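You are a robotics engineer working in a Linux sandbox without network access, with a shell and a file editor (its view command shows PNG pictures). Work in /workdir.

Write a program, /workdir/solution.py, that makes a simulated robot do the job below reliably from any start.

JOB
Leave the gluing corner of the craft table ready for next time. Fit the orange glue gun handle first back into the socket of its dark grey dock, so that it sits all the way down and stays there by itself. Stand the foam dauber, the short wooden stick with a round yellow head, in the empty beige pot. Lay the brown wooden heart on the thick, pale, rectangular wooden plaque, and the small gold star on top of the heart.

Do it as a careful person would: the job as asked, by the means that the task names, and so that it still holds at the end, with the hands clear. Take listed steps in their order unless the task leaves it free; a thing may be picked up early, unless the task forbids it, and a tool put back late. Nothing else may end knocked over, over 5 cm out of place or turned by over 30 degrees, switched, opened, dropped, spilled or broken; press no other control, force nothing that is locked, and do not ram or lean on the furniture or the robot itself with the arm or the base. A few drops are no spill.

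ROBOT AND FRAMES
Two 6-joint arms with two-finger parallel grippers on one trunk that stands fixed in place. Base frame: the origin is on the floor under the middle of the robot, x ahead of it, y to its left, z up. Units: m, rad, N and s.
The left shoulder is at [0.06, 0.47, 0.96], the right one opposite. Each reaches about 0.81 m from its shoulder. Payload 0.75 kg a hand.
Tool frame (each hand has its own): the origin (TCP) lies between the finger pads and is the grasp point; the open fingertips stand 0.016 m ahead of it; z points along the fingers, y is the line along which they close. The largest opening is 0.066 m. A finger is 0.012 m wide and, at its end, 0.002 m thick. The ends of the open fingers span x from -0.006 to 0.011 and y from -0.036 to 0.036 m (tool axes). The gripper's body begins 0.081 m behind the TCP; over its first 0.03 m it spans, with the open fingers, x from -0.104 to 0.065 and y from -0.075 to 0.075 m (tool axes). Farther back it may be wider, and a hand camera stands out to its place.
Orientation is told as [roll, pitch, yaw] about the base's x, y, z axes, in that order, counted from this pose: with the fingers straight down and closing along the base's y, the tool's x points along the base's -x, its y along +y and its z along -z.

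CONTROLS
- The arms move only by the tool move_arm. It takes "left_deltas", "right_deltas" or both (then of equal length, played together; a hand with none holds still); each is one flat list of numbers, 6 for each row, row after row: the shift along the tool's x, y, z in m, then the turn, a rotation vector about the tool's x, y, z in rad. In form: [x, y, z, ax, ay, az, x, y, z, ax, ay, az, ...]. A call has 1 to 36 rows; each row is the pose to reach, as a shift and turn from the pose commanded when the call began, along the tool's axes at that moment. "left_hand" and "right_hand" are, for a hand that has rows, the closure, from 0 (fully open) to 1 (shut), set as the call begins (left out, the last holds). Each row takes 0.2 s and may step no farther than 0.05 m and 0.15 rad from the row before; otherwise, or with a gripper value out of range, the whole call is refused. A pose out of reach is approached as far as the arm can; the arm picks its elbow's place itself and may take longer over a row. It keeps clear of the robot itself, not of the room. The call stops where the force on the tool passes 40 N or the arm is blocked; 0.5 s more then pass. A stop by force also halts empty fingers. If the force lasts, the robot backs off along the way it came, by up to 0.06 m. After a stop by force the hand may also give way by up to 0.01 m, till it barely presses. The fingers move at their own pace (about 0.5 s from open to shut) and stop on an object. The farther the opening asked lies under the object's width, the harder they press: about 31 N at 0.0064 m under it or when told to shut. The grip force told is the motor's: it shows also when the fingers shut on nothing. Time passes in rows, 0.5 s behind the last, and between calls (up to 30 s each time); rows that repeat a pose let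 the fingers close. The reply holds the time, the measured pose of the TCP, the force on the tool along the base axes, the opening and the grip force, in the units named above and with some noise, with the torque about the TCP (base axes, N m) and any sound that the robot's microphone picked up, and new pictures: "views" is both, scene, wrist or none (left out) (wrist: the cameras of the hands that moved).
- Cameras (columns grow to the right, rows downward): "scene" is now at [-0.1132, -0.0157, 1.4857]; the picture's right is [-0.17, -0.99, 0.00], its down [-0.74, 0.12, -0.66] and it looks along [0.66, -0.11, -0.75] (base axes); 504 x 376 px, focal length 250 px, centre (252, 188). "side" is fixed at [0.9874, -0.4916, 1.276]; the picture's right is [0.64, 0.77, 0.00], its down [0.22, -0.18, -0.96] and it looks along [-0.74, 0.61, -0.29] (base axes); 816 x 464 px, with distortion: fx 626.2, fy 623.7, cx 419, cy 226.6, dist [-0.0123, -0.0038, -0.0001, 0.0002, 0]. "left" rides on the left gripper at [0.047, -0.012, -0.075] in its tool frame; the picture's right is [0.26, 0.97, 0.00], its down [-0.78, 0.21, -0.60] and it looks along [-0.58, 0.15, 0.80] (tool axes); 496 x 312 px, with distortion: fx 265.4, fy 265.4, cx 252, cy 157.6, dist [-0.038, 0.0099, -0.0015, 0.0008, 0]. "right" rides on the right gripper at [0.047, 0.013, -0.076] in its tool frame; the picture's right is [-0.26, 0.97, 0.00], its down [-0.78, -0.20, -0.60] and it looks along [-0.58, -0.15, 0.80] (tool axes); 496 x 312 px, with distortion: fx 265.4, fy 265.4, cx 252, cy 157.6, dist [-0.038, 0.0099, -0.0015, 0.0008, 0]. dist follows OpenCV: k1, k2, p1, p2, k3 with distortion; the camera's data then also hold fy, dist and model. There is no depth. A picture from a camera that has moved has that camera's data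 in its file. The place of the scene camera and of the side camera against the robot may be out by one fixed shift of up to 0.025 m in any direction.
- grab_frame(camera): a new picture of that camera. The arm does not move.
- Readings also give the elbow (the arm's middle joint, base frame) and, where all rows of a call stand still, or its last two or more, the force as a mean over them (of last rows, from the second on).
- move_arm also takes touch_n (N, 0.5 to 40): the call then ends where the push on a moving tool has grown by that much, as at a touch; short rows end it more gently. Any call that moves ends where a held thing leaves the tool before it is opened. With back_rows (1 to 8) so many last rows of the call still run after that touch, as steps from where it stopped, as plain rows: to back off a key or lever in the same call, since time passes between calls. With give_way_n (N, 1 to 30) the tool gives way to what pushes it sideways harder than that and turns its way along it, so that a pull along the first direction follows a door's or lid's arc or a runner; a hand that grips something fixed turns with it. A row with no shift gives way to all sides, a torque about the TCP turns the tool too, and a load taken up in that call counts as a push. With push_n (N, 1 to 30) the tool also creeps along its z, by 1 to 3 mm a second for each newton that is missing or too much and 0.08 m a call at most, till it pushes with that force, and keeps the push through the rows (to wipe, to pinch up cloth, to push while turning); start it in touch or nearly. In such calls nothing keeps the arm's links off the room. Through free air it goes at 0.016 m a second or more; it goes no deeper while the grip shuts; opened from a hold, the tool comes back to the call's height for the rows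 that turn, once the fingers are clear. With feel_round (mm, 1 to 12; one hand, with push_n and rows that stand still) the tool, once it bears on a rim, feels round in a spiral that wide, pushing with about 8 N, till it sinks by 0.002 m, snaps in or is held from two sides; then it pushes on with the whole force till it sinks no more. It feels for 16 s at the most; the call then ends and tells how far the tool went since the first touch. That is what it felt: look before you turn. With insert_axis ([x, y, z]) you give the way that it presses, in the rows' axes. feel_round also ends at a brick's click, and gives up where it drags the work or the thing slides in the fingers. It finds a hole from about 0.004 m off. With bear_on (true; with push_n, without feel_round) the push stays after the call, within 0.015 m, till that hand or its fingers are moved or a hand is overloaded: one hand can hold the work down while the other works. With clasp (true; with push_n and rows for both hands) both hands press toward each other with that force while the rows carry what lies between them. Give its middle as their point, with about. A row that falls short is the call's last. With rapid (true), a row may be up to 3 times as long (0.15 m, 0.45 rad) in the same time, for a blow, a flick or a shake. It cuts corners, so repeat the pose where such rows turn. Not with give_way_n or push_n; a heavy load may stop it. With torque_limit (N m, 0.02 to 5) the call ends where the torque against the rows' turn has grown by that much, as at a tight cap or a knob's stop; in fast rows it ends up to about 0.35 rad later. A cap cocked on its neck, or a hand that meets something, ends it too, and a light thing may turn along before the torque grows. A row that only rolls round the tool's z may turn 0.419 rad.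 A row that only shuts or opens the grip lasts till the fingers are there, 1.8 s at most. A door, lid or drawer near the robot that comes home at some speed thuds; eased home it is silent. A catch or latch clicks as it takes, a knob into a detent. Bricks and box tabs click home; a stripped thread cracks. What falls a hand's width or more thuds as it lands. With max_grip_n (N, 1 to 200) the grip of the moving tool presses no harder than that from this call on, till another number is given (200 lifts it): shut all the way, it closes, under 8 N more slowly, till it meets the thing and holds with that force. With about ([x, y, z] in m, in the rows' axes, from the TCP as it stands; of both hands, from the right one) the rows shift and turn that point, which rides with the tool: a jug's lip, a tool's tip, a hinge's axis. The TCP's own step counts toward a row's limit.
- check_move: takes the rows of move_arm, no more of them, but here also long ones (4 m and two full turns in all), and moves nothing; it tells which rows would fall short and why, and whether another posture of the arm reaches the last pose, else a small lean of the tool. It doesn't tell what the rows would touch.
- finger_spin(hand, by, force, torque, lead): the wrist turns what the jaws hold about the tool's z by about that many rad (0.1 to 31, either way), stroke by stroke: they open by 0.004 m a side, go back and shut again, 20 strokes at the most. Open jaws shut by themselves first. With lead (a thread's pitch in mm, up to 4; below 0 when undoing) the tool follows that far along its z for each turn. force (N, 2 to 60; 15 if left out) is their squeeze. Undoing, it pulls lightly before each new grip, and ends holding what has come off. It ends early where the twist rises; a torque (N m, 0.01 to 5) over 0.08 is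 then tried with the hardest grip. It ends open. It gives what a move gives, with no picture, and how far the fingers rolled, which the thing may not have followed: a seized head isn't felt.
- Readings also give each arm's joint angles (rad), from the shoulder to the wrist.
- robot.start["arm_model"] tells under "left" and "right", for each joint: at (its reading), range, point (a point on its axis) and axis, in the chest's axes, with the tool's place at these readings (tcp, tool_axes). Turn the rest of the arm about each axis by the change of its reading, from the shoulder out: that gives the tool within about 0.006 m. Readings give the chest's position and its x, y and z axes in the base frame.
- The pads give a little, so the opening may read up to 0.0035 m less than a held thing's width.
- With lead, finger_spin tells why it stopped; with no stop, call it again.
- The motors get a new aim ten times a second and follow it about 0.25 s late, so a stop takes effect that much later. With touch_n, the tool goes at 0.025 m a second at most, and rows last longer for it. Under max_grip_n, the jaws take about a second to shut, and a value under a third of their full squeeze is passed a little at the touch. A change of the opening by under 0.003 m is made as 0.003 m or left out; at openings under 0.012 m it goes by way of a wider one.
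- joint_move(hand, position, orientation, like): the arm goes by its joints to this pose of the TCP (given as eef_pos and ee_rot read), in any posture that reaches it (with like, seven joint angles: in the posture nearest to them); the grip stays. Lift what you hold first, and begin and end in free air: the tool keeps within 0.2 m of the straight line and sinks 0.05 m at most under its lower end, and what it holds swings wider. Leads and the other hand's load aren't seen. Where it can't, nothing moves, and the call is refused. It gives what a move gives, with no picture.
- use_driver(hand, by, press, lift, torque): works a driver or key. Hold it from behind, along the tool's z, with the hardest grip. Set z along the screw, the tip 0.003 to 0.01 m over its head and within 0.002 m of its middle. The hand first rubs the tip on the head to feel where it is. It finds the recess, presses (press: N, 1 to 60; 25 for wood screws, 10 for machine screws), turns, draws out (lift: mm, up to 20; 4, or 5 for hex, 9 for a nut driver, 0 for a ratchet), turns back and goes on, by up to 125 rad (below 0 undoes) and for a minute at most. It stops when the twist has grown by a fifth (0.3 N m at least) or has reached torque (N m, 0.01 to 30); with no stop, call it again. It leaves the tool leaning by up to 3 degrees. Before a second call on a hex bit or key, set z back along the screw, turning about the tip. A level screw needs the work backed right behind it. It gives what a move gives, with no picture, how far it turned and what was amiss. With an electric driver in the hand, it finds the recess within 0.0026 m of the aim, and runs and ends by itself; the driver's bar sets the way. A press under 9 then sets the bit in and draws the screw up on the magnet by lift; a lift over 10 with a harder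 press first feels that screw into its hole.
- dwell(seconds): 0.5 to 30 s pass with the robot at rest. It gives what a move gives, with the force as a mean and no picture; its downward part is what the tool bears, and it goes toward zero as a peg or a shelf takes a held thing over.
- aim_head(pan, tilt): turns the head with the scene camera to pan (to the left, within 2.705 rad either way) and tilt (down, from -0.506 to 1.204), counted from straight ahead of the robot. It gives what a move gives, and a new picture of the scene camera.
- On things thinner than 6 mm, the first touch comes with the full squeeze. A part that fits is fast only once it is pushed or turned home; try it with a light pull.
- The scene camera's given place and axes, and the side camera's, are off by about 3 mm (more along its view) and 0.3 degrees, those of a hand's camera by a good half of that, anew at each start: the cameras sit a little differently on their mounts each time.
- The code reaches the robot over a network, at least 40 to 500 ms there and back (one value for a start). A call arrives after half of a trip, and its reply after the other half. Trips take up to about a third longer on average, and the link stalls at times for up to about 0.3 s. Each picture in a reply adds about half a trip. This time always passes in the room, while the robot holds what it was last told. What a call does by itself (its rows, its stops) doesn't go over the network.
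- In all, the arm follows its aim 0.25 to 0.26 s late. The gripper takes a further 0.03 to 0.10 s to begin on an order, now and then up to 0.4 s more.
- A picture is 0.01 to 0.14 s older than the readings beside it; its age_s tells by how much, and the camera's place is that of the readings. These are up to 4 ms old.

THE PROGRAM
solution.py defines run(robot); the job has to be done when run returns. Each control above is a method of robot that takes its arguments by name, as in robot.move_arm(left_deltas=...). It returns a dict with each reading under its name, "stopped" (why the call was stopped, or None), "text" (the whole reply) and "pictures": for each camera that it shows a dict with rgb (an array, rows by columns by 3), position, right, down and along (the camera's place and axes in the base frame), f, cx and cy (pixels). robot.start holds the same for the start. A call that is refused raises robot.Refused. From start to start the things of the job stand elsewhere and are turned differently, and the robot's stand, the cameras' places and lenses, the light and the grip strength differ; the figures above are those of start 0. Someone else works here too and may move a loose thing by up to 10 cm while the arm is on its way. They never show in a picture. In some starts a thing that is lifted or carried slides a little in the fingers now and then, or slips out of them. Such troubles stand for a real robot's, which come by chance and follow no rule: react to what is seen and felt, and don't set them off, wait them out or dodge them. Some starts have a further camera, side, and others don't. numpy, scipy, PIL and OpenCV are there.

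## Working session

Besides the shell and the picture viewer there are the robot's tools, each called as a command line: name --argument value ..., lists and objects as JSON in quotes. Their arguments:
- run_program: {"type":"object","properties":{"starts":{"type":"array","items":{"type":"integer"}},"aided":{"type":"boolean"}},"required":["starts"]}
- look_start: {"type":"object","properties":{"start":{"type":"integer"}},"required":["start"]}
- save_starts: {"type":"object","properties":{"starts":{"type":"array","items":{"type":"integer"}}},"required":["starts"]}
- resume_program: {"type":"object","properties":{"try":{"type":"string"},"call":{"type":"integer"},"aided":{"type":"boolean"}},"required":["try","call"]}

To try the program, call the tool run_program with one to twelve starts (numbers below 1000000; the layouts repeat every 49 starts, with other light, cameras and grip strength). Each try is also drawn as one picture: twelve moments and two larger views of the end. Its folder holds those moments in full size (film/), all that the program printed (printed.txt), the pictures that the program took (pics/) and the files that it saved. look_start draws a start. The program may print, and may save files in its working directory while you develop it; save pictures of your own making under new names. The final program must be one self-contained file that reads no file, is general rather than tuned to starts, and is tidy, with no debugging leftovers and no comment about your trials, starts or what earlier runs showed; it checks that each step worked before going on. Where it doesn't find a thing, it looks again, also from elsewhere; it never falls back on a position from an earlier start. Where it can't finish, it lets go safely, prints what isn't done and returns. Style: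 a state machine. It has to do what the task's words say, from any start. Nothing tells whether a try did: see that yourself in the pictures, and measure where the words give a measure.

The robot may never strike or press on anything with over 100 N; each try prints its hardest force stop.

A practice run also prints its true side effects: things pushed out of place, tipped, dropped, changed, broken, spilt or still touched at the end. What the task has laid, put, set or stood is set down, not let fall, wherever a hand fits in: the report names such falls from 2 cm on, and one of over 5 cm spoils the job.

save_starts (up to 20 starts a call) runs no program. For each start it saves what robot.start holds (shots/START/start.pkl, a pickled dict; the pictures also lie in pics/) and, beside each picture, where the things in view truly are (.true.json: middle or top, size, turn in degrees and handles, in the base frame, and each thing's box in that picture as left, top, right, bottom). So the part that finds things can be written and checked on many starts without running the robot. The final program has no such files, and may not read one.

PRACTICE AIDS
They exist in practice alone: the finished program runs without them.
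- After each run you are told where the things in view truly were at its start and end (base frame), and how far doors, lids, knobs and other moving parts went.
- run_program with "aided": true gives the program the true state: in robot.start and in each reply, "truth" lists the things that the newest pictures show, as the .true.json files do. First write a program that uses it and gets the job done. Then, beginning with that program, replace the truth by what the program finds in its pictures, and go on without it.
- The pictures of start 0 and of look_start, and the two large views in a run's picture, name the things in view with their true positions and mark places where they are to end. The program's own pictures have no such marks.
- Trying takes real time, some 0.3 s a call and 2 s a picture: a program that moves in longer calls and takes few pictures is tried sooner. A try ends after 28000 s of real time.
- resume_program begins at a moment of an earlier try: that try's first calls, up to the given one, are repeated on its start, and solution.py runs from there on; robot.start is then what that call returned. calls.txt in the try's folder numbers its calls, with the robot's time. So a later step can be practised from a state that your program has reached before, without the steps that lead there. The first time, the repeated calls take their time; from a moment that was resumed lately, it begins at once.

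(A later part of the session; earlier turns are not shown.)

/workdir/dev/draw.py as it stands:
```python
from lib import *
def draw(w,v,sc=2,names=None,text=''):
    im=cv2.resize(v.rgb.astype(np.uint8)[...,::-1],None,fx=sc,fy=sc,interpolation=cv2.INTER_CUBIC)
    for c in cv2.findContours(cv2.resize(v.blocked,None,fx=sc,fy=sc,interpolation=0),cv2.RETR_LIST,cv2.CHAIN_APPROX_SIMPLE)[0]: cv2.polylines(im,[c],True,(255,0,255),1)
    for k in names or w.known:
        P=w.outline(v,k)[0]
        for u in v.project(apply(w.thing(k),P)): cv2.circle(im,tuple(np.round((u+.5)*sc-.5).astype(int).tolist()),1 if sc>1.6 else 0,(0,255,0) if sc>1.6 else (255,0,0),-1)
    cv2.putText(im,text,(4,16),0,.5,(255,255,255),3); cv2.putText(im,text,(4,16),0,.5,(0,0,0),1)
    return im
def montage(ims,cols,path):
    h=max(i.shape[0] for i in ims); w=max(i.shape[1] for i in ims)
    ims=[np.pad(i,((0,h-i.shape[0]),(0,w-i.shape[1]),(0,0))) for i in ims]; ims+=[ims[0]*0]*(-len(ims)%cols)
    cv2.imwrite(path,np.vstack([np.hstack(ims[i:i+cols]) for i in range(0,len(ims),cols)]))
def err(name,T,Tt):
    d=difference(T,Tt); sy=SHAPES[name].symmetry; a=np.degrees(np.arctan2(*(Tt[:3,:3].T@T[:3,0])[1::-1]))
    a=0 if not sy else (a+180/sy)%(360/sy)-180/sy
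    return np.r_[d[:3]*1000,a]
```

```bash
cd /workdir; cat src/p7_job.py
```

```text
# ---------------------------------------------------------------------------------- the job

State = enum.Enum('State', 'SURVEY PLAN SEARCH PUSH REACH GRIP CARRY LOWER RELEASE RECOVER INSPECT FINISH')
MOST_TRANSITIONS, MOST_PICKS, MOST_SEARCHES, MOST_LOWERINGS, MOST_INSPECTIONS = 300, 14, 4, 4, 3


class Job:
    """The state machine. Each state is a method that returns the next one."""

    def __init__(self, robot):
        self.world = World(robot.start)
        self.driver = Driver(robot, self.world)
        self.step = self.leg = self.shove = self.seat = self.origin = None
        self.fallen, self.given_up = set(), set()
        self.shunned = {step.thing: [] for step in STEPS}
        self.count = Counter()

    def run(self, state=State.SURVEY):
        for _ in range(MOST_TRANSITIONS):
            if state is State.FINISH:
                break
            try:
                state = getattr(self, state.name.lower())()
            except Setback as setback:
                print(f'{state.name}: {setback}')
                state = State.RECOVER
        self.finish()

    # Looking.

    def look(self, camera, wanted):
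        """Takes a picture; returns the things that it bears out, and those that have moved or are gone.

        A flat thing shows too faintly to be called gone unless it is looked for.
        """
        world, view = self.world, self.driver.picture(camera)
        before = world.things()
        seen = world.see(view, wanted, self.fallen)
        changed = {name for name in world.known - seen - set(world.holder)
                   if (world.is_gone(view, name, 0.25) if name in wanted
                       else SHAPES[name].height > 0.03 and world.is_gone(view, name))}
        for name in seen - set(world.holder):
            if name not in before or norm(world.thing(name)[:3, 3] - before[name][:3, 3]) > 0.025:
                changed.add(name)
            elif camera != 'scene' and world.evidence(view, name).is_plain(name):
                world.confirmed.add(name)
        world.confirmed -= changed
        return seen, changed

    def free_hands(self, target):
        """The empty hands, the nearer first."""
        return sorted(set(SIDES) - set(self.world.holder.values()), key=lambda side: norm(SHOULDER[side] - target))

    def aim_hand(self, side, target, distance, elevation, avoid=()):
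        """Points a hand's camera at a point; returns whether it found a way to."""
        for tool in itertools.islice(viewpoints(self.world, side, target, distance, elevation, avoid), 3):
            goal = joint_angles(side, tool)
            if find_route(Clutter(self.world, side), self.world.joints(side), goal, OPEN):
                self.driver.travel(side, goal, **{f'{side}_hand': 0.0})
                return True
        return False

    def look_at(self, target, wanted, distance=0.27, avoid=()):
        """Looks at a point with whichever free hand can; returns what look does, and the direction of view."""
        for side in self.free_hands(target):
            if OTHER[side] not in self.world.holder.values():
                self.driver.park(OTHER[side])
            if self.aim_hand(side, target, distance, 55, avoid):
                return *self.look(side, wanted), unit(target - self.world.tool(side)[:3, 3])
        return set(), set(), Z

    def confirm(self, name):
        """Checks a thing from close by, from up to three directions; forgets it if it isn't there."""
        world, tried, misses = self.world, [], 0
        while name in world.known - world.confirmed and len(tried) < 3 and misses < 2:
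            target = apply(world.thing(name), SHAPES[name].middle)
            seen, changed, direction = self.look_at(target, {name}, 0.19 + SHAPES[name].extent, tried)
            tried.append(direction)
            misses += name in changed - seen
        if name not in world.confirmed:
            world.known.discard(name)
        return name in world.confirmed

    def missing(self):
        """The things whose places aren't sure, and that are still worth seeking."""
        sure = self.world.known & self.world.confirmed | set(self.world.holder)
        needed = {'dock', *(name for step in self.open_steps()[:1] for name in (step.thing, step.support))}
        return [name for name in SHAPES if name not in sure and self.count['searches', name] < (MOST_SEARCHES if name in needed else 1)]

    def overview(self):
        """Looks with the head, the free hands out of its way."""
        for side in self.free_hands(Z):
            self.driver.park(side)
        return self.look('scene', set(SHAPES) - set(self.world.holder))

    # Judging.

    def is_done(self, step):
        world = self.world
        if not {step.thing, step.support} <= world.known or step.thing in world.holder:
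            return False
        on_support = inv(world.thing(step.support)) @ world.thing(step.thing)
        off = on_support[:3, 3] - step.seat
        return (norm(off[:2]) < step.play and abs(off[2]) < 0.005 and on_support[2, 2] > math.cos(12 * DEG)
                and (step.thing != 'gun' or on_support[0, 0] > 0.9))

    def open_steps(self):
        return [step for step in STEPS if not self.is_done(step) and step.thing not in self.given_up]

    def goal(self):
        """Where the held thing is to end, by the latest that is known of its support."""
        return self.seat if self.leg.relay else self.world.thing(self.step.support) @ self.seat

    def backed_off_freely(self, side, tool, opening, most):
        """The tool pose backed off as far as the arm and the things around allow, up to the most."""
        clutter = Clutter(self.world, side)
        for distance in np.arange(most, 0.03, -0.015):
            pose = backed_off(tool, distance)
            if np.isfinite(strain(side, pose, 0.03)) and clutter.gap_at(pose, opening) > 0.012:
                return pose
        return backed_off(tool, 0.04)

    # The states.

    def survey(self):
        for side in SIDES:
            self.driver.park(side)
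        self.driver.call('aim_head', pan=0.0, tilt=0.85)
        self.overview()
        for side in SIDES:
            target = np.r_[np.mean(WORK_AREA, 0), TABLE] + 0.15 * SHOULDER[side] * Y - 0.04 * X
            if self.aim_hand(side, target, 0.34, 60):
                self.look(side, set(SHAPES))
            self.driver.park(side)
        return State.PLAN

    def plan(self):
        if self.missing():
            return State.SEARCH
        if not self.open_steps():
            return State.INSPECT
        step = self.step = self.open_steps()[0]
        self.count['picks', step.thing] += 1
        if ({step.thing, step.support} <= self.world.known and step.support not in self.given_up
                and self.count['picks', step.thing] <= MOST_PICKS):
            planner = CarryPlanner(self.world, step)
            askew = SHAPES[step.thing].is_flat and self.world.thing(step.thing)[2, 2] < math.cos(8 * DEG)
            self.shove = planner.plan_push() if askew else None
            self.leg = None if self.shove else planner.plan(self.shunned[step.thing])
            if self.leg:
                return State.REACH
            self.shove = self.shove or planner.plan_push()
            if self.shove:
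                return State.PUSH
        self.given_up.add(step.thing)
        return State.PLAN

    def search(self):
        """Finds a missing thing: where it was last, with the head, then all over the table's corner."""
        world, name = self.world, self.missing()[0]
        last = world.thing(name)[:3, 3] if name in world.base else np.r_[np.mean(WORK_AREA, 0), TABLE]
        if not self.confirm(name):
            self.count['searches', name] += 1
            self.overview()
            places = sorted(world.table_points(0.13, 0.0), key=lambda place: norm(place - last))
            for target in [last, *places[:10]]:
                if self.confirm(name):
                    break
                self.look_at(target, {name}, avoid=[-Z] * (self.count['searches', name] % 2 == 0))
                self.fallen |= {name} & set(GRASPS)
        if self.confirm(name):
            self.count['searches', name] = 0
        return State.CARRY if world.holder else State.PLAN

    def push(self):
        """Shifts a thing that leans on another, or that can't be grasped where it is."""
        world, name, (side, start, stroke) = self.world, self.step.thing, self.shove
        planned = world.thing(name)
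        tool = planned @ start
        self.driver.park(OTHER[side])
        far = self.backed_off_freely(side, tool, OPEN, 0.12)
        self.driver.travel(side, joint_angles(side, far), **{f'{side}_hand': 0.0})
        self.look(side, {name})
        self.driver.set_fingers(side, 0.0)
        self.driver.arrive(side, backed_off(tool, 0.035), GENTLE, 0.004, 0.005)
        _, changed = self.look(side, {name})
        moved = difference(world.thing(name), planned)[:3]
        if not changed and norm(moved) < 0.01:
            tool = shift(moved) @ tool
            self.driver.arrive(side, tool, SLOW, 0.003, 0.0015)
            self.driver.slide(side, shift(stroke) @ tool, SLOW, learn=False)
            world.put(name, shift(PUSH * unit(stroke)) @ world.thing(name), TUMBLED)
            world.confirmed.discard(name)
            self.fallen.add(name)
        self.driver.slide(side, self.backed_off_freely(side, world.tool(side), 0.0, 0.1), GENTLE)
        return State.PLAN

    def reach(self):
        """Brings the open fingers round the thing by stages, and draws back if it has been moved meanwhile."""
        world, name, (side, grasp, _) = self.world, self.step.thing, self.leg
        planned, entry = world.thing(name), entry_pose(name, IDENTITY, grasp)
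        self.driver.park(OTHER[side])
        far = self.backed_off_freely(side, planned @ entry, OPEN, 0.15)
        self.driver.travel(side, joint_angles(side, far), **{f'{side}_hand': 0.0})
        stages = [(backed_off(planned @ entry, 0.065), GENTLE, 0.008, 0.005),
                  (backed_off(planned @ entry, 0.028), GENTLE, 0.003, 0.005),
                  (backed_off(planned @ entry, 0.009), SLOW, 0.002, 0.005)]
        stages += [(planned @ entry, SLOW, 0.003, 0.0022)] * (name == 'heart')
        for stage, (pose, *care) in enumerate(stages):
            seen, changed = self.look(side, {name})
            moved = difference(world.thing(name), planned)
            lost = stage > 1 and name not in seen
            if changed or lost or norm(moved[:3]) > 0.012 or norm(moved[3:]) > 12 * DEG:
                if lost:
                    world.confirmed.discard(name)
                    self.shunned[name].append((side, grasp))
                self.driver.slide(side, far, GENTLE)
                return State.PLAN
            self.driver.arrive(side, world.thing(name) @ inv(planned) @ pose, *care,
                               **{f'{side}_hand': float(1 - GRASPS[name].opening / OPEN)})
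        target = world.thing(name) @ grasp
        if name == 'star':
            self.driver.slide(side, shift(-0.001 * Z) @ target, SLOW, learn=False)
        elif norm(self.driver.arrive(side, target, SLOW, 0.003, 0.0022)) > 0.006:
            raise Setback(f'the fingers are held up on their way round the {name}')
        return State.GRIP

    def grip(self):
        world, name, (side, grasp, _) = self.world, self.step.thing, self.leg
        grasps, self.origin = GRASPS[name], world.thing(name)
        self.driver.set_fingers(side, 0.0, grasps.force)
        if name == 'star' and 0.001 < world.opening[side] < 0.007:
            self.topple(side)
        if not grasps.widths[0] < world.opening[side] < grasps.widths[1]:
            self.shunned[name].append((side, grasp))
            self.fallen.add(name)
            raise Setback(f'the fingers have shut to {world.opening[side]:.3f} m, which does not fit the {name}')
        in_hand = inv(world.tool(side)) @ self.origin
        world.hold(name, side, shift(-(in_hand @ grasp)[1, 3] * Y) @ in_hand)
        self.fallen.discard(name)
        self.count['lowerings'] = 0
        self.lift()
        return State.CARRY

    def topple(self, side):
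        """Tips over a flat thing that stands on its edge between the fingers."""
        self.driver.set_fingers(side, 0.016)
        self.driver.slide(side, shift(0.014 * Z) @ self.world.tool(side), SLOW)
        self.driver.slide(side, self.world.tool(side) @ shift(0.016 * Y), SLOW)

    def lift(self):
        """Raises the held thing straight up, clear of its support's rim if it is near that."""
        world, side, step = self.world, self.leg.side, self.step
        thing, support = world.thing(step.thing), world.thing(step.support)
        near = norm(thing[:2, 3] - support[:2, 3]) < 0.035
        top = support[2, 3] + step.seat[2] + step.rim + HOVER if near else TABLE + 0.04
        rise = max(top - apply(thing, SHAPES[step.thing].solids.corners)[:, 2].min(), 0.005)
        self.driver.slide(side, shift(rise * Z) @ world.tool(side), 0.6 * GENTLE)

    def carry(self):
        """Takes the held thing to just over its place."""
        world, step, side = self.world, self.step, self.leg.side
        if self.missing():
            return State.SEARCH
        self.count['lowerings'] += 1
        if self.count['lowerings'] > 3 * MOST_LOWERINGS:
            return State.FINISH
        self.driver.park(OTHER[side])
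        world.may_slide(step.thing, 0.6)
        self.look(side, {step.thing})
        planner = CarryPlanner(world, step)
        grasp = inv(world.in_hand(step.thing))
        goal = planner.end_of(self.leg, grasp)
        if goal is None or step.support not in world.known or self.count['lowerings'] > MOST_LOWERINGS:
            self.shunned[step.thing].append(self.leg[:2])
            goal = planner.best_stop(side, grasp, self.origin)
            self.leg = self.leg._replace(stop=goal)
        self.seat = goal if self.leg.relay else inv(planner.support) @ goal
        rise = 0.04 if self.leg.relay else step.rim + HOVER
        self.driver.travel(side, joint_angles(side, shift(rise * Z) @ goal @ grasp))
        return State.LOWER

    def lower(self):
        """Sets the held thing down by stages, watched by its own hand and by the other, or else by the head."""
        world, step, side = self.world, self.step, self.leg.side
        name, planned, rim = step.thing, self.goal(), 0.0 if self.leg.relay else step.rim
        wanted, cameras = {name} if self.leg.relay else {name, step.support}, [side]
        middle, distance = apply(planned, min(SHAPES[name].height, 0.08) / 2 * Z) + rim * Z, 0.27 if step.rim else 0.23
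        cameras.insert(0, OTHER[side] if self.aim_hand(OTHER[side], middle, distance, 35) else 'scene')
        tolerance = 0.006 if self.leg.relay else 0.002 if name == 'gun' else 0.003
        for height, leeway in ((rim + 0.016, 2), (rim + 0.007, 1), (rim - 0.012 if rim else 0.003, 1.5)):
            world.may_slide(name, 0.6)
            for camera in cameras:
                self.look(camera, wanted)
            if wanted.intersection(self.missing()) or norm(self.goal()[:3, 3] - planned[:3, 3]) > 0.015:
                self.lift()
                return State.CARRY
            in_hand = world.in_hand(name)
            target = shift(height * Z) @ self.goal() @ inv(in_hand)
            if height > rim:
                self.driver.arrive(side, target, SLOW, leeway * tolerance, 0.004, in_hand[:3, 3])
            else:
                self.driver.slide(side, target, SLOW, learn=False)
                if world.thing(name)[2, 3] > self.goal()[2, 3] + rim - 0.005:
                    raise Setback(f'the {name} has caught on the rim')
        if rim > 0.03:
            self.driver.arrive(side, shift(0.012 * Z) @ self.goal() @ inv(in_hand), 0.6 * GENTLE, 0.003, 0.005, in_hand[:3, 3])
        for depth in (0.002, 0.005):
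            self.driver.slide(side, shift(-depth * Z) @ self.goal() @ inv(in_hand), SLOW, learn=False)
            if world.thing(name)[2, 3] < self.goal()[2, 3] + 0.0015:
                break
        if world.thing(name)[2, 3] > self.goal()[2, 3] + 0.007:
            raise Setback(f'the {name} does not go all the way down')
        return State.RELEASE

    def release(self):
        """Opens the fingers, draws back and looks at the result."""
        world, name, side = self.world, self.step.thing, self.leg.side
        held, goal, opening = world.thing(name), self.goal(), GRASPS[name].release
        yaw = difference(held, goal)[5]
        world.put(name, nudge(goal, np.r_[held[:2, 3] - goal[:2, 3], 0, 0, 0, yaw]), SET_DOWN)
        world.confirmed.discard(name)
        self.driver.set_fingers(side, opening)
        tool = entry_pose(name, world.thing(name), world.tool(side))
        if name == 'heart':
            self.driver.slide(side, shift(0.002 * Z) @ tool, SLOW)
        self.driver.slide(side, backed_off(tool, 0.035), 0.6 * GENTLE)
        self.driver.slide(side, self.backed_off_freely(side, tool, OPEN, 0.13), GENTLE, **{f'{side}_hand': 0.0})
        self.look(side, {name})
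        if norm(world.q[OTHER[side]] - PARKED) > 0.2:
            self.look(OTHER[side], {name})
        self.confirm(name)
        return State.PLAN

    def recover(self):
        """Gets the working hand free again: with its thing, if it still has it."""
        world = self.world
        self.count['recoveries'] += 1
        if self.count['recoveries'] > 30:
            return State.FINISH
        for name, side in list(world.holder.items()):
            if world.opening[side] < GRASPS[name].widths[0]:
                world.put(name, shift(np.r_[world.thing(name)[:2, 3], TABLE]), NEWLY_FOUND)
                world.known.discard(name)
                self.fallen.add(name)
            else:
                self.lift()
                return State.CARRY
        for side in SIDES:
            self.draw_back(side)
        world.confirmed -= {self.step.thing} if self.step else set()
        return State.PLAN if world.overview else State.SURVEY

    def put_back(self, name, side):
        """Sets a held thing down on the table again."""
        world = self.world
        goal = CarryPlanner(world, self.step).best_stop(side, inv(world.in_hand(name)), self.origin)
        tool = goal @ inv(world.in_hand(name))
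        self.lift()
        self.driver.park(OTHER[side])
        self.driver.travel(side, joint_angles(side, shift(0.04 * Z) @ tool))
        self.driver.arrive(side, tool, SLOW, 0.005, 0.003)
        world.put(name, goal, SET_DOWN)

    def draw_back(self, side):
        """Opens an empty hand and takes it up from among the things."""
        tool = self.world.tool(side)
        if tool[2, 3] < TABLE + 0.2:
            self.driver.set_fingers(side, GRASPS[self.step.thing].release if self.step else OPEN)
            self.driver.slide(side, self.backed_off_freely(side, tool, OPEN, 0.1), 0.6 * GENTLE)

    def inspect(self):
        """With the hands clear, checks that what was done still holds."""
        self.count['inspections'] += 1
        self.overview()
        again = (self.open_steps() or self.missing()) and self.count['inspections'] < MOST_INSPECTIONS
        return State.PLAN if again else State.FINISH

    def finish(self):
        """Leaves the hands empty and clear, and says what isn't done."""
        for side in SIDES:
            try:
                for name in [name for name, holder in self.world.holder.items() if holder == side]:
                    self.put_back(name, side)
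                self.draw_back(side)
                self.driver.park(side)
            except Setback as setback:
                print(f'FINISH: {setback}')
        undone = [step.words for step in STEPS if not self.is_done(step)]
        print('Not done: ' + '; '.join(undone) + '.' if undone else 'The gluing corner is ready.')


def run(robot):
    Job(robot).run()
```

```bash
cd /workdir; cat dev/wrap.py dev/x_drop.py dev/rep.py dev/rel.py dev/lg.sh dev/tr.py; ls runs | tail -20; ls -la /tmp/v.png
```

```text
# ======================= development wrapper (not part of the final program) =======================
import faulthandler, pickle, time, sys, builtins, traceback
faulthandler.dump_traceback_later(2000, exit=True)
np.set_printoptions(precision=1, suppress=True, linewidth=220)
_LOG = open('log.txt', 'w', buffering=1); _EV = []; _N = [0]; _T0 = time.time(); _JOB = []
def _log(*a): builtins.print(*a, file=_LOG)
def print(*a): _log('PRINT', *a); builtins.print(*a)
_call = Driver.call
def _c(self, control, **k):
    _N[0] += 1
    if _N[0] > 900 or time.time() - _T0 > 1700: raise SystemExit('too many calls')
    r = _call(self, control, **k); _EV.append(('call', _N[0], control, k, {a: b for a, b in r.items() if a != 'pictures'}))
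    if r.get('pictures'): _EV.append(('pic', _N[0], r['pictures']))
    if r.get('stopped'): _log('  STOPPED', r['stopped'])
    return r
Driver.call = _c
_follow = Driver.follow
def _f(self, side, path, pace, **o):
    q0 = self.world.q[side].copy()
    try: _follow(self, side, path, pace, **o)
    finally:
        r = [e for e in _EV if e[0] == 'call'][-1][4]; q = self.world.q[side]; d = difference(tool_pose(side, q), tool_pose(side, path[-1]))
        _EV.append(('follow', _N[0], side, q0, np.array(path), q.copy(), self.aim[side].copy(), self.lag[side].heading.copy()))
        _log('  %3d t%.0f %s to' % (_N[0], r['time'], side[0]), self.world.tool(side)[:3, 3] * 1000, 'err', d[:3] * 1000, '%.1fdeg' % (norm(d[3:]) / DEG), 'F', np.round(r[side + '_contact_force']).astype(int), 'w %.1f' % (r[side + '_grip_width'] * 1000))
Driver.follow = _f
_sf = Driver.set_fingers
def _s(self, side, opening, force=200):
    try: _sf(self, side, opening, force)
    finally:
        r = [e for e in _EV if e[0] == 'call'][-1][4]; _log('  %3d fingers %s -> %.1f force %s' % (_N[0], side, r[side + '_grip_width'] * 1000, r[side + '_finger_force']), *(truth({'gun': 'glue gun', 'dauber': 'foam', 'heart': 'heart', 'star': 'star'}[_JOB[0].step.thing]) if _JOB[0].step else []))
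Driver.set_fingers = _s
_see = World.see
def _w(self, view, wanted, fallen=()):
    def snap(): return {a: copy.deepcopy(b) for a, b in vars(self).items() if a != 'overview'}
    before = snap(); old = {n: self.thing(n) for n in self.known}; t = time.time(); seen = _see(self, view, wanted, fallen)
    _EV.append(('see', _N[0], view.camera, set(wanted), set(fallen), before, snap(), set(seen))); o = ''
    for n in SHAPES:
        if n not in self.known: continue
        e = self.evidence(view, n)
        if e.share > .1 or n in wanted:
            d = difference(self.thing(n), old[n]) if n in old else None
            o += ' |%s%s %d %d %d%s' % (n[:3].upper() if n in wanted else n[:3], '' if n in seen else '?', *(np.array(e) * 99), ' new %s' % (self.thing(n)[:3, 3] * 1000) if d is None else ' d%.1f,%.1f' % (norm(d[:3]) * 1000, norm(d[3:]) / DEG))
    _log('  %3d SEE %s %.1fs%s' % (_N[0], view.camera, time.time() - t, o))
    return seen
World.see = _w
def _snap(job):
    return pickle.dumps(({a: b for a, b in vars(job.world).items() if a != 'overview'}, (job.driver.aim, {s: vars(l) for s, l in job.driver.lag.items()}),
            {a: (tuple(b) if a in ('leg', 'shove') and b else STEPS.index(b) if a == 'step' and b else b) for a, b in vars(job).items() if a not in ('world', 'driver')}))
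def _events(name):
    import glob
    return pickle.load(open(glob.glob('/workdir/runs/%s*/ev.pkl' % name)[0], 'rb'))
def _restore(robot, name, n):
    ev = _events(name); job = Job(type('R', (), {'start': ev[0][2]})); job.driver.robot = robot; state = None
    st = [e for e in ev if e[0] == 'state' and e[1] == n]
    if st:
        w, d, j = pickle.loads(st[0][3]); state = State[st[0][2]]; vars(job.world).update(w); job.driver.aim = d[0]; [vars(job.driver.lag[s]).update(d[1][s]) for s in SIDES]; vars(job).update(j)
        job.leg = job.leg and Leg(*job.leg); job.shove = job.shove and Push(*job.shove); job.step = None if job.step is None else STEPS[job.step]
    else:
        vars(job.world).update([e for e in ev if e[0] == 'see' and e[1] <= n][-1][6]); job.world.read(robot.start)
        for e in ev:
            if e[0] == 'follow' and e[1] <= n: job.driver.aim[e[2]], job.driver.lag[e[2]].heading = e[6], e[7]; job.driver.lag[e[2]].learn(e[5] - e[6], e[4][-1] - e[3], e[5] - e[3])
    v = [View('scene', e[2]['scene']) for e in ev if e[0] == 'pic' and 'scene' in e[2] and e[1] <= n]
    if v: job.world.overview = v[0]; job.world.prepare(v[0])
    _EV.append(ev[0]); _EV.extend(e for e in ev if e[0] == 'pic' and 'scene' in e[2] and e[1] <= n); _N[0] = n
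    return job, state
def truth(word):
    r = [e for e in _EV if e[0] == 'call'][-1][4]
    return [(t['centre'], t['yaw'], t.get('tilt')) for t in r.get('truth', []) if word in t['name'] and 'centre' in t and 'yaw' in t and 'dock' not in t['name']][:1]
for _st in State:
    def _mk(fn, nm):
        def g(self):
            _log('%s (%.0fs) %s' % (nm, time.time() - _T0, self.step.thing if self.step else ''))
            _EV.append(('state', _N[0], nm, _snap(self)))
            r = fn(self)
            if nm == 'PLAN' and r is State.REACH:
                T = self.world.thing(self.step.thing) @ self.leg.grasp
                _log('  leg', self.step.thing, self.leg.side, 'relay to %s z-axis %s' % (self.leg.stop[:3, 3] * 1000, self.leg.stop[:3, 2]) if self.leg.relay else '', 'tilt %.0f' % (math.acos(-T[2, 2]) / DEG), 'at', self.leg.grasp[:3, 3] * 1000, 'roll %.0f' % (math.asin(T[2, 1]) / DEG), 'q', joint_angles(self.leg.side, T).round(2).tolist())
            if nm == 'PLAN' and r is State.PUSH: _log('  push', self.shove.side, (self.world.thing(self.step.thing) @ self.shove.start)[:3, 2:].T * 1000, self.shove.stroke * 1000)
            return r
        return g
    setattr(Job, _st.name.lower(), _mk(getattr(Job, _st.name.lower()), _st.name))
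def run(robot):
    state = None
    if RESUME: job, state = _restore(robot, *RESUME)
    else: job = Job(robot); _EV.append(('start', 0, robot.start))
    _JOB.append(job)
    try:
        if ONLY: ONLY(job)
        else: job.run(*[state] * bool(state))
    except BaseException:
        _log(traceback.format_exc()); raise
    finally:
        for n in job.world.base:
            T = job.world.thing(n); _log('END', n, T[:3, 3] * 1000, 'yaw %.0f tilt %.1f' % (math.atan2(T[1, 0], T[0, 0]) / DEG, math.acos(min(T[2, 2], 1)) / DEG))
        pickle.dump(_EV, open('ev.pkl', 'wb')); builtins.print('calls', _N[0], 'real %.0fs' % (time.time() - _T0))
ONLY = RESUME = None

# drops the thing once: DROPS[start key] = (thing, nth grip, rows sent after that grip)
def _key(job): return int(abs(job._start['left_eef_pos'][0]) * 1e4)
_send0 = Driver.send; _D = {'grips': 0, 'rows': 0, 'done': False, 'was': False}
def _send(self, side, aims, **o):
    name, nth, rows = DROP[0]
    held = self.world.holder.get(name) == side
    if held and not _D['was']: _D['grips'] += 1; _D['rows'] = 0
    _D['was'] = name in self.world.holder
    if held and not _D['done'] and _D['grips'] == nth:
        if _D['rows'] + len(aims) > rows and len(aims) > 1:
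            k = max(rows - _D['rows'], 1); _D['done'] = True; _log('  DROP')
            _send0(self, side, aims[:k])
            try: _send0(self, side, list(aims[k:k + 3]) or [aims[-1]], **{side + '_hand': 0.0})
            finally: _send0(self, side, [self.aim[side]] * 3, **{side + '_hand': 1.0})
            _log('  truth', *truth({'gun': 'glue gun', 'dauber': 'foam', 'heart': 'heart', 'star': 'star'}[name]))
            return _send0(self, side, [self.aim[side]])
        _D['rows'] += len(aims)
    return _send0(self, side, aims, **o)
Driver.send = _send; DROP = []
def ONLY(job):
    import os
    n = int(os.path.basename(os.getcwd()).split('start')[-1]) if 'start' in os.getcwd() else None
    if n is None:
        import glob
        p = np.array(_EV[0][2]['left_eef_pos']); n = min(PLAN, key=lambda s: norm(np.array(pickle.load(open('/workdir/shots/%d/start.pkl' % s, 'rb'))['left_eef_pos']) - p))
    DROP.append(PLAN[n]); _log('drop plan', n, PLAN[n])
    job.given_up |= {s.thing for s in STEPS} - {PLAN[n][0]} - ({'star'} if PLAN[n][0] == 'heart' else set())
    if PLAN[n][0] == 'star': job.given_up.discard('heart')
    job.run()
# replay helpers
from draw import *
import copy
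def events(run):
    d=glob.glob('/workdir/runs/%s*'%run); assert len(d)==1,d
    import builtins
    class U(pickle.Unpickler):
        def find_class(s,m,n):
            try: return super().find_class(m,n)
            except Exception: return getattr(sol,n)
    return U(open(d[0]+'/ev.pkl','rb')).load()
def world(snap):
    w=World.__new__(World); vars(w).update(copy.deepcopy(snap)); w.overview=None; vars(w).setdefault("table_look",{}); return w
def sees(ev):
    pics={e[1]:e[2] for e in ev if e[0]=='pic'}; calls={e[1]:e[4] for e in ev if e[0]=='call'}
    return {e[1]:dict(cam=e[2],wanted=e[3],fallen=e[4],before=e[5],after=e[6],seen=e[7],pic=pics[e[1]][e[2]],reply=calls[e[1]]) for e in ev if e[0]=='see'}
if __name__=='__main__':
    S=sees(events(sys.argv[1])); ims=[]; mode=os.environ.get('M','after'); sc=float(os.environ.get('S',1.25))
    for n in map(int,sys.argv[2:]):
        s=S[n]; v=View(s['cam'],s['pic'])
        if mode=='redo':
            w=world(s['before']); seen=w.see(v,s['wanted'],s['fallen']); print(n,seen,{k:np.round(w.evidence(v,k),2).tolist() for k in w.known if w.outline(v,k)[2]>.1})
        else: w=world(s[mode])
        w.prepare(v); ims.append(draw(w,v,sc,text='%d %s'%(n,s['cam'])))
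    montage(ims,int(os.environ.get('C',2)),'/tmp/v.png')
# rel.py RUN thing support calls.. : estimated against true offset of thing from support
from rep import *
ev=events(sys.argv[1]); S=sees(ev); a,b=sys.argv[2:4]
for n in map(int,sys.argv[4:]):
    s=S[n]; w=world(s['after']); T={t['name']:t for t in s['reply']['truth']}; g=T.get(NAMES[a]); E=w.thing(a)
    sup=T.get(NAMES[b]); c=np.array(sup.get('centre',sup.get('top'))) if sup else None
    print(n,s['cam'],'est off',((apply(E,{'gun':(.0065,0,.0685)}.get(a,(0,0,0)))-w.thing(b)[:3,3])*1000).round(1),'yaw %.1f'%(math.atan2(E[1,0],E[0,0])/DEG+90),'zaxis',(E[:2,2]/DEG).round(1),'| true',g and sup and ((np.array(g['centre'])-np.r_[c[:2],.86])*1000).round(),g and (g['yaw'],g.get('tilt')))
#!/bin/bash
# lg.sh RUN from to [keep-regex]
awk -v a=$2 -v b=$3 '{n=$1+0; if (n>0) cur=n; if (cur>=a && cur<=b) print}' /workdir/runs/$1*/log.txt | python -c "
import sys,re
keep='${4:-^$}'
for l in sys.stdin:
    l=re.sub(r' \|([a-z]{3})(\??)[^|\n]*?(?= \||$)',lambda m:m.group(0) if re.search(keep,m.group(1)) else '',l.rstrip())
    print(re.sub(r' +',' ',l)[:200])"
# tr.py RUN word from to : truth changes of a thing
from rep import *
ev=events(sys.argv[1]); last=None
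for e in ev:
    if e[0]=='call' and int(sys.argv[3])<=e[1]<=int(sys.argv[4]):
        t=[(t['centre'],t.get('yaw'),t.get('tilt')) for t in e[4].get('truth',[]) if t['name']=={'dauber':'foam dauber','gun':'glue gun','heart':'wooden heart','star':'star charm','pot':'stir stick pot','plaque':'pine plaque'}[sys.argv[2]]]
        if t and t!=last: print(e[1],t[0]); last=t
013_start3
013_start4
013_start5
014_start10
014_start2
014_start5
014_start6
014_start8
014_start9
015_start4
016_start11
016_start12
016_start13
016_start17
016_start9
017_start14
017_start15
017_start16
017_start18
018_start9
-rw-r--r-- 1 agent agent 1349040 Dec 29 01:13 /tmp/v.png
```

View /tmp/v.png

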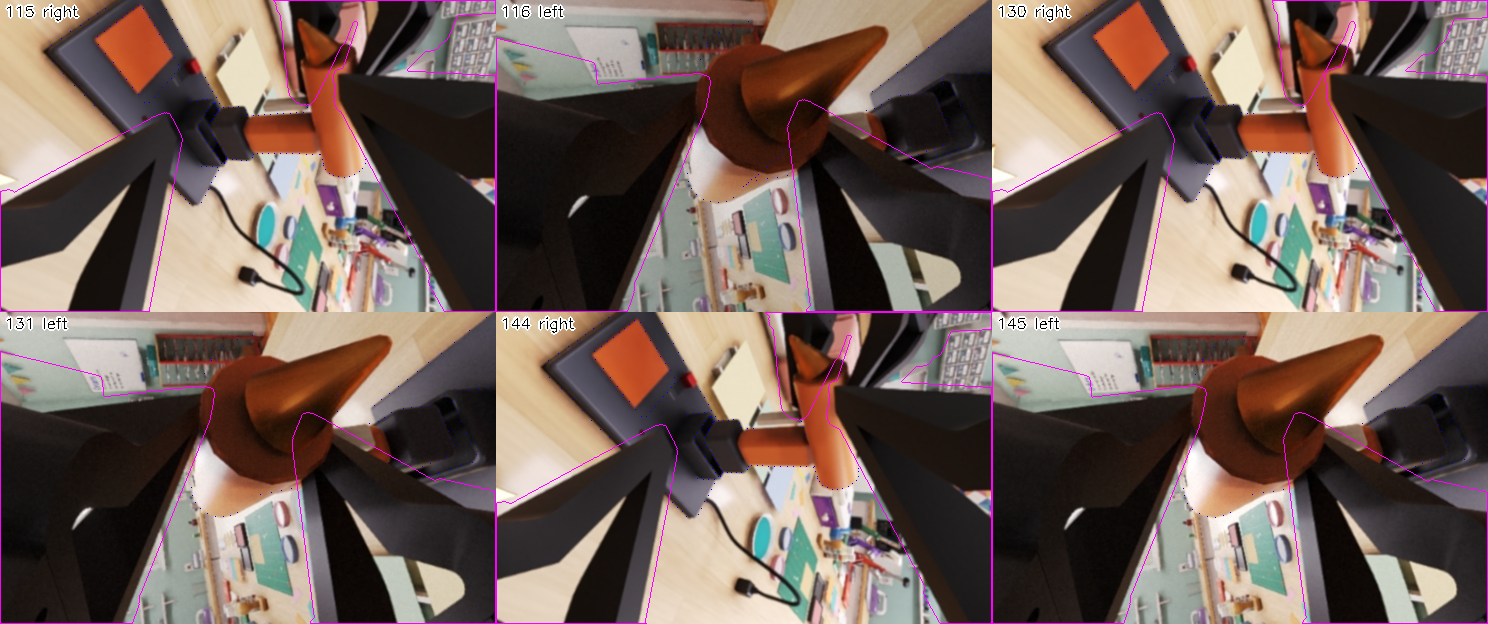

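```bash
cd /workdir; dev/lg.sh 017_start15 100 175 'doc' | cut -c1-170
```

```text
 100 t332 l to [ 570.9 109. 1029.1] err [ 1. -0.5 -0.8] 0.2deg F [2 0 3] w 36.5
 101 SEE right 0.1s |DOC 66 75 85 d0.0,0.0 |GUN 67 65 99 d0.4,0.9
 102 SEE left 0.8s |DOC 17 85 99 d0.1,0.0 |GUN 71 72 63 d0.2,0.7
 103 t338 l to [ 568.8 107.8 1020.8] err [-0.9 -1.4 10.3] 1.0deg F [2 0 7] w 36.5
PRINT LOWER: the gun has caught on the rim
RECOVER (431s) gun
 104 t341 l to [ 567.5 108.5 1039.2] err [-1.3 0.6 -4.3] 0.7deg F [ 5 0 -9] w 36.5
CARRY (435s) gun
 105 t346 r to [ 297.9 -465.3 1205.9] err [-6.7 4.7 10.2] 2.4deg F [11 2 9] w 65.8
 106 SEE left 1.0s |doc 16 75 99 d0.1,0.0 |GUN 69 76 63 d1.6,1.2
 107 t350 l to [ 567.7 109.7 1043.8] err [-1.6 0.5 -0.8] 0.2deg F [-17 7 -2] w 36.5
LOWER (449s) gun
 108 t355 r to [ 509.5 -10.9 1032.8] err [1.5 1.3 1. ] 0.6deg F [-16 -12 0] w 65.8
 109 SEE right 0.1s |DOC 78 77 76 d0.1,0.0 |GUN 65 75 99 d0.9,1.3
 110 SEE left 0.7s |DOC 17 76 99 d0.1,0.0 |GUN 66 76 62 d0.2,0.4
 111 t360 l to [ 569.1 107.1 1040.8] err [ 0.1 -1.6 2.7] 0.6deg F [2 1 4] w 36.5
 112 SEE right 0.1s |DOC 73 77 82 d0.1,0.0 |GUN 65 76 99 d1.2,0.8
 113 SEE left 0.7s |DOC 16 83 99 d0.1,0.0 |GUN 68 72 60 d0.4,0.3
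 114 t366 l to [ 569.8 108.8 1029.7] err [0.2 0.4 0.5] 0.4deg F [2 0 3] w 36.5
 115 SEE right 0.1s |DOC 69 79 92 d0.0,0.0 |GUN 69 70 99 d1.2,0.8
 116 SEE left 0.8s |DOC 18 84 99 d0.0,0.0 |GUN 70 62 50 d0.8,0.4
 117 t372 l to [ 569.3 105.7 1020.6] err [-0.1 -1.9 10.7] 1.1deg F [0 0 8] w 36.5
PRINT LOWER: the gun has caught on the rim
RECOVER (485s) gun
 118 t375 l to [ 567.8 103.1 1040.1] err [-1.5 -2.7 -2.9] 0.6deg F [ 3 -1 -12] w 36.5
CARRY (491s) gun
 119 t380 r to [ 297.6 -463.1 1201.3] err [-6.9 6.9 5.5] 3.2deg F [10 1 6] w 65.8
 120 SEE left 0.8s |doc? 14 76 59 d0.0,0.0 |GUN 69 67 60 d1.1,1.4
 121 t384 l to [ 569.2 107.7 1043.9] err [-0.4 -0.2 -0.4] 0.3deg F [ -1 -1 -10] w 36.5
LOWER (505s) gun
 122 t389 r to [ 507.9 -13.6 1029.8] err [-0.2 -1.4 -1.9] 0.4deg F [-7 -7 2] w 65.8
 123 SEE right 0.1s |DOC 80 77 77 d0.0,0.0 |GUN 63 72 99 d0.9,1.0
 124 SEE left 0.6s |DOC 17 68 59 d0.1,0.0 |GUN 69 71 59 d0.5,0.5
 125 t395 l to [ 571.4 108.7 1042.9] err [2.2 1.1 4.8] 0.5deg F [2 1 4] w 36.5
 126 t397 l to [ 568.2 106.9 1037.3] err [-1.1 -0.7 -0.9] 0.3deg F [ 2 -1 4] w 36.5
 127 SEE right 0.1s |DOC 72 76 90 d0.0,0.0 |GUN 65 76 99 d0.8,0.5
 128 SEE left 0.9s |DOC 17 87 99 d0.1,0.0 |GUN 69 71 58 d0.3,0.2
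 129 t402 l to [ 568.9 105.3 1029.3] err [-0.5 -1.9 0.1] 0.1deg F [1 1 3] w 36.5
 130 SEE right 0.2s |DOC 69 76 91 d0.0,0.0 |GUN 67 76 98 d0.4,0.4
 131 SEE left 0.2s |DOC 18 82 99 d0.1,0.0 |GUN 65 79 57 d0.2,0.3
 132 t407 l to [ 568.7 104.7 1020.7] err [-0.8 -2.4 10.8] 1.5deg F [-6 2 6] w 36.5
PRINT LOWER: the gun has caught on the rim
RECOVER (541s) gun
 133 t411 l to [ 569.2 105.5 1043.2] err [0.6 0.7 0.4] 0.3deg F [ 2 0 -12] w 36.5
CARRY (546s) gun
 134 t416 r to [ 296.9 -463.9 1205.4] err [-7.6 6. 9.8] 2.8deg F [11 0 10] w 65.8
 135 SEE left 0.9s |doc 14 69 59 d0.1,0.0 |GUN 70 65 57 d0.4,0.7
 136 t420 l to [ 568. 105.9 1045.8] err [-0.9 -1.5 1.8] 0.5deg F [ 7 -4 -10] w 36.5
LOWER (559s) gun
 137 t425 r to [ 506.8 -10.8 1032.9] err [-1.2 1.2 1.2] 0.6deg F [-11 -9 1] w 65.8
 138 SEE right 0.1s |DOC 79 78 79 d0.0,0.0 |GUN 63 73 99 d0.8,0.8
 139 SEE left 0.2s |DOC 17 72 59 d0.1,0.0 |GUN 67 82 57 d0.8,0.5
 140 t431 l to [ 567.2 107.3 1039.5] err [-1.4 -0.1 1.6] 0.3deg F [2 1 3] w 36.5
 141 SEE right 0.1s |DOC 74 76 76 d0.1,0.0 |GUN 65 75 99 d0.7,0.3
 142 SEE left 0.4s |DOC 18 83 99 d0.1,0.0 |GUN 70 73 59 d0.4,0.4
 143 t436 l to [ 568.5 106.9 1028. ] err [-0.5 -0.5 -0.8] 0.2deg F [1 0 3] w 36.5
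 144 SEE right 0.1s |DOC 69 77 87 d0.1,0.0 |GUN 69 74 98 d0.8,0.6
 145 SEE left 0.7s |DOC 18 84 99 d0.1,0.0 |GUN 67 76 57 d0.8,0.5
 146 t441 l to [ 569.1 105.9 1008.7] err [-0.3 -1.2 -1.1] 0.2deg F [ 1 -1 3] w 36.5
 147 t444 l to [569.6 105.9 996.3] err [ 0.2 -1.2 2.6] 0.5deg F [ 1 -1 4] w 36.5
RELEASE (594s) gun
 148 fingers left -> 65.5 force 0.0 ([0.615, 0.099, 0.944], -92.0, 0)
 149 t449 l to [ 553.4 133.5 1016.7] err [-0.8 -1.8 9.2] 1.1deg F [ 17 -10 -5] w 65.5
 150 t452 l to [ 519.5 203.7 1038.2] err [0.6 1.4 5. ] 0.4deg F [15 -7 -4] w 65.5
 151 SEE left 0.1s |doc 39 73 99 d0.1,0.0 |GUN 79 84 90 d1.1,1.8
 152 SEE right 0.1s |doc 74 72 87 d0.2,0.0 |GUN 99 70 98 d1.3,0.3
PLAN (607s) gun
INSPECT (607s) gun
 153 t459 r to [ 297. -466. 1203.9] err [-7.6 4. 8.3] 2.1deg F [10 2 7] w 65.8
 155 t466 l to [ 307.1 472.9 1190.7] err [ 2.5 3. -5.2] 1.2deg F [-10 1 -11] w 65.5
 156 SEE scene 0.8s |DOC 88 84 93 d0.2,0.0 |GUN 99 82 94 d0.2,0.1 |HEA 99 94 99 d0.4,0.0 |POT 95 71 99 d0.1,0.0 |DAU 99 78 99 d0.6,0.1 |PLA 99 76 99 d0.9,0.1 |STA 99 83 9
FINISH (621s) gun
PRINT Not done: the foam dauber in the pot; the heart on the plaque; the star on the heart.
END dock [616.9 100.2 859.6] yaw -180 tilt 0.2
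END gun [618.5 97.2 876.1] yaw 178 tilt 0.5
END heart [342.9 53.8 860.2] yaw -20 tilt 0.2
END pot [380.5 148.1 860.3] yaw 1 tilt 0.2
END dauber [315. 138.5 860.2] yaw 16 tilt 0.1
END plaque [ 401.1 -125.5 859.5] yaw 129 tilt 0.3
END star [504.5 -44.2 860. ] yaw 14 tilt 0.0
```

```bash
cd /workdir; grep -n "leg\|PRINT\|push\|DROP\|truth" runs/017_start18/log.txt | cut -c1-190; dev/lg.sh 017_start18 56 80 '^$' | cut -c1-150
```

```text
17:  leg dauber left  tilt 10 at [ 1.   1.7 94.4] roll -0 q [-0.82, 0.25, 1.61, 0.17, 1.33, -1.88]
32:  DROP
33:  truth ([0.463, 0.19, 0.88], 71.0, 87)
35:PRINT CARRY: the dauber has slipped out
46:  leg dauber left relay to [520.2 100.2 880.3] z-axis [-0.7 -0.7 -0.1] tilt 19 at [-9.1 -2.4 56.4] roll 15 q [-0.73, 0.51, 1.44, 0.35, 1.13, -0.54]
88:  leg dauber right relay to [440.  70. 860.] z-axis [0. 0. 1.] tilt 38 at [-6.7 -0.  88.4] roll -0 q [0.97, 0.74, 1.19, -0.28, 0.59, 0.43]
120:  leg dauber right relay to [440.  70. 860.] z-axis [0. 0. 1.] tilt 36 at [-6.7 -0.  88.4] roll -2 q [0.98, 0.75, 1.16, -0.3, 0.64, 0.42]
138:PRINT GRIP: the right arm was stopped: stopped in row 12 (right hand): the held thing left the tool; the commanded pose is now the measured one
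149:  leg dauber right relay to [527.   41.3 880.3] z-axis [-0.9 -0.5 -0.1] tilt 37 at [-9.3 -0.  56.9] roll -0 q [0.95, 0.79, 1.09, -0.21, 0.64, 0.33]
185:  leg dauber right relay to [440.  70. 860.] z-axis [0. 0. 1.] tilt 38 at [-6.3  0.  62.1] roll 0 q [0.94, 0.71, 1.24, -0.43, 0.61, -2.47]
221:  leg dauber left  tilt 30 at [ 0.4  0.1 94.7] roll -0 q [-0.69, 0.44, 1.39, -0.42, 0.94, 0.89]
263:PRINT Not done: the glue gun in its dock; the heart on the plaque; the star on the heart.
 56 t146 l to [474.3 65.9 885.8] err [ 0.4 -0. 0.4] 0.1deg F [-2 2 4] w 14.6
 57 t148 l to [474.6 65.5 882.4] err [ 0.7 -0.4 2. ] 0.4deg F [ 5 -3 9] w 14.6
RELEASE (213s) dauber
 58 fingers left -> 33.5 force 0.2 ([0.479, 0.072, 0.874], -48.0, 97)
 59 t153 l to [470.2 72. 918.1] err [ 0.8 -0.6 1.5] 0.3deg F [ 16 -15 -1] w 33.5
 60 t156 l to [463.6 84.1 964. ] err [ 1.1 1.9 -1.2] 0.3deg F [ 5 -4 -5] w 65.5
 61 SEE left 0.2s |DAU 59 51 86 d1.1,0.9
 62 SEE right 0.8s |DAU? 99 26 77 d0.4,0.0
 63 t162 r to [ 298.9 -473.5 1197.8] err [-5.6 -3.7 2. ] 1.0deg F [4 1 1] w 65.9
 64 t165 l to [ 486.3 149.5 1013.1] err [-0.8 -0.3 -0.8] 0.3deg F [ 17 -15 3] w 65.5
 65 SEE left 0.6s |DAU? 99 24 88 d0.1,0.0
 66 t170 l to [ 408.6 49.4 1010. ] err [-0.6 -0.6 -1.5] 0.3deg F [-3 9 2] w 65.5
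 67 SEE left 0.4s |DAU? 99 30 92 d0.4,0.0
 68 t174 l to [457.1 43.3 987. ] err [ 0.5 -0.2 2.4] 0.3deg F [-10 17 -2] w 65.5
 69 SEE left 0.2s |DAU 99 48 97 d2.1,0.5
PLAN (244s) dauber
 leg dauber right relay to [440. 70. 860.] z-axis [0. 0. 1.] tilt 38 at [-6.7 -0. 88.4] roll -0 q [0.97, 0.74, 1.19, -0.28, 0.59, 0.43]
REACH (255s) dauber
 71 t193 l to [ 299.8 470.9 1199.3] err [-4.8 0.8 3.6] 1.3deg F [11 -1 9] w 65.5
 72 t198 r to [ 414.4 11.6 1017.4] err [-1. 0.1 -1.1] 0.5deg F [-10 -17 -4] w 65.9
 73 SEE right 0.5s |DAU? 65 30 91 d0.1,0.0
 74 t202 r to [435.4 29.7 938.2] err [-0.5 0.3 0.1] 0.6deg F [-7 -8 2] w 58.0
 75 SEE right 0.2s |DAU 90 46 80 d0.1,0.2
 76 t205 r to [444.4 37.3 901.5] err [-0.2 -0.4 -1.5] 0.1deg F [-12 -17 2] w 58.0
 77 SEE right 0.6s |DAU? 99 40 78 d0.1,0.1
 78 t210 r to [ 415.4 11.2 1019. ] err [ 0.1 -0.1 0.2] 0.4deg F [-2 -1 -9] w 58.0
PLAN (293s) dauber
SEARCH (293s) dauber
 79 t215 r to [ 300.8 -472.9 1199.1] err [-3.8 -3.1 3.5] 1.8deg F [11 1 10] w 65.9
 80 t220 l to [457.6 122.4 978.6] err [ 0.3 -0.1 -0.2] 0.4deg F [ 3 -3 6] w 65.5
```

```bash
cd /workdir/dev; PYTHONPATH=.:$PYTHONPATH python rep.py 017_start18 62 65 67 69 73 77 && dev=1; cd ..; dev/lg.sh 017_start18 90 104 '^$' | cut -c1-150
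```

```text
 90 t249 l to [ 611.8 187.1 1004.5] err [1.1 0.3 0.7] 0.2deg F [-13 4 0] w 65.5
 91 SEE left 0.8s |DAU? 99 9 0 d0.4,0.0
 92 t255 l to [ 673. 250. 1033.] err [-0.3 0.6 -3.5] 0.4deg F [-19 1 -3] w 65.5
 93 SEE left 1.2s |DAU? 99 6 0 d0.1,0.0
 94 t259 l to [ 574.9 201.2 1020.4] err [ 0.8 -0.8 0.8] 0.4deg F [21 -5 0] w 65.5
 95 SEE left 0.4s
 96 t262 l to [554.7 241.1 999.6] err [-1. 0.4 1.6] 0.5deg F [19 -4 -1] w 65.5
 97 SEE left 1.4s |DAU 81 88 99 new [515.8 107.8 884.3]
 98 t270 l to [428.5 66.5 983.3] err [0.6 0.3 0.6] 0.8deg F [-13 13 -4] w 65.5
 99 SEE left 0.2s |DAU 99 74 96 d5.0,1.3
PLAN (368s) dauber
 leg dauber right relay to [440. 70. 860.] z-axis [0. 0. 1.] tilt 36 at [-6.7 -0. 88.4] roll -2 q [0.98, 0.75, 1.16, -0.3, 0.64, 0.42]
REACH (376s) dauber
 100 t283 l to [ 300. 470.4 1199. ] err [-4.6 0.3 3.3] 1.8deg F [11 -1 9] w 65.5
 101 t288 r to [ 411. 18.8 1020.6] err [1.3 0.8 0.5] 0.2deg F [ -6 -10 -1] w 65.9
 102 SEE right 1.4s |DAU 62 56 91 d0.2,0.7
 103 t292 r to [430. 33.3 939.2] err [-1. -0.6 -0.3] 0.4deg F [-3 -2 4] w 58.0
 104 SEE right 1.7s |DAU 91 70 81 d0.4,4.8
```

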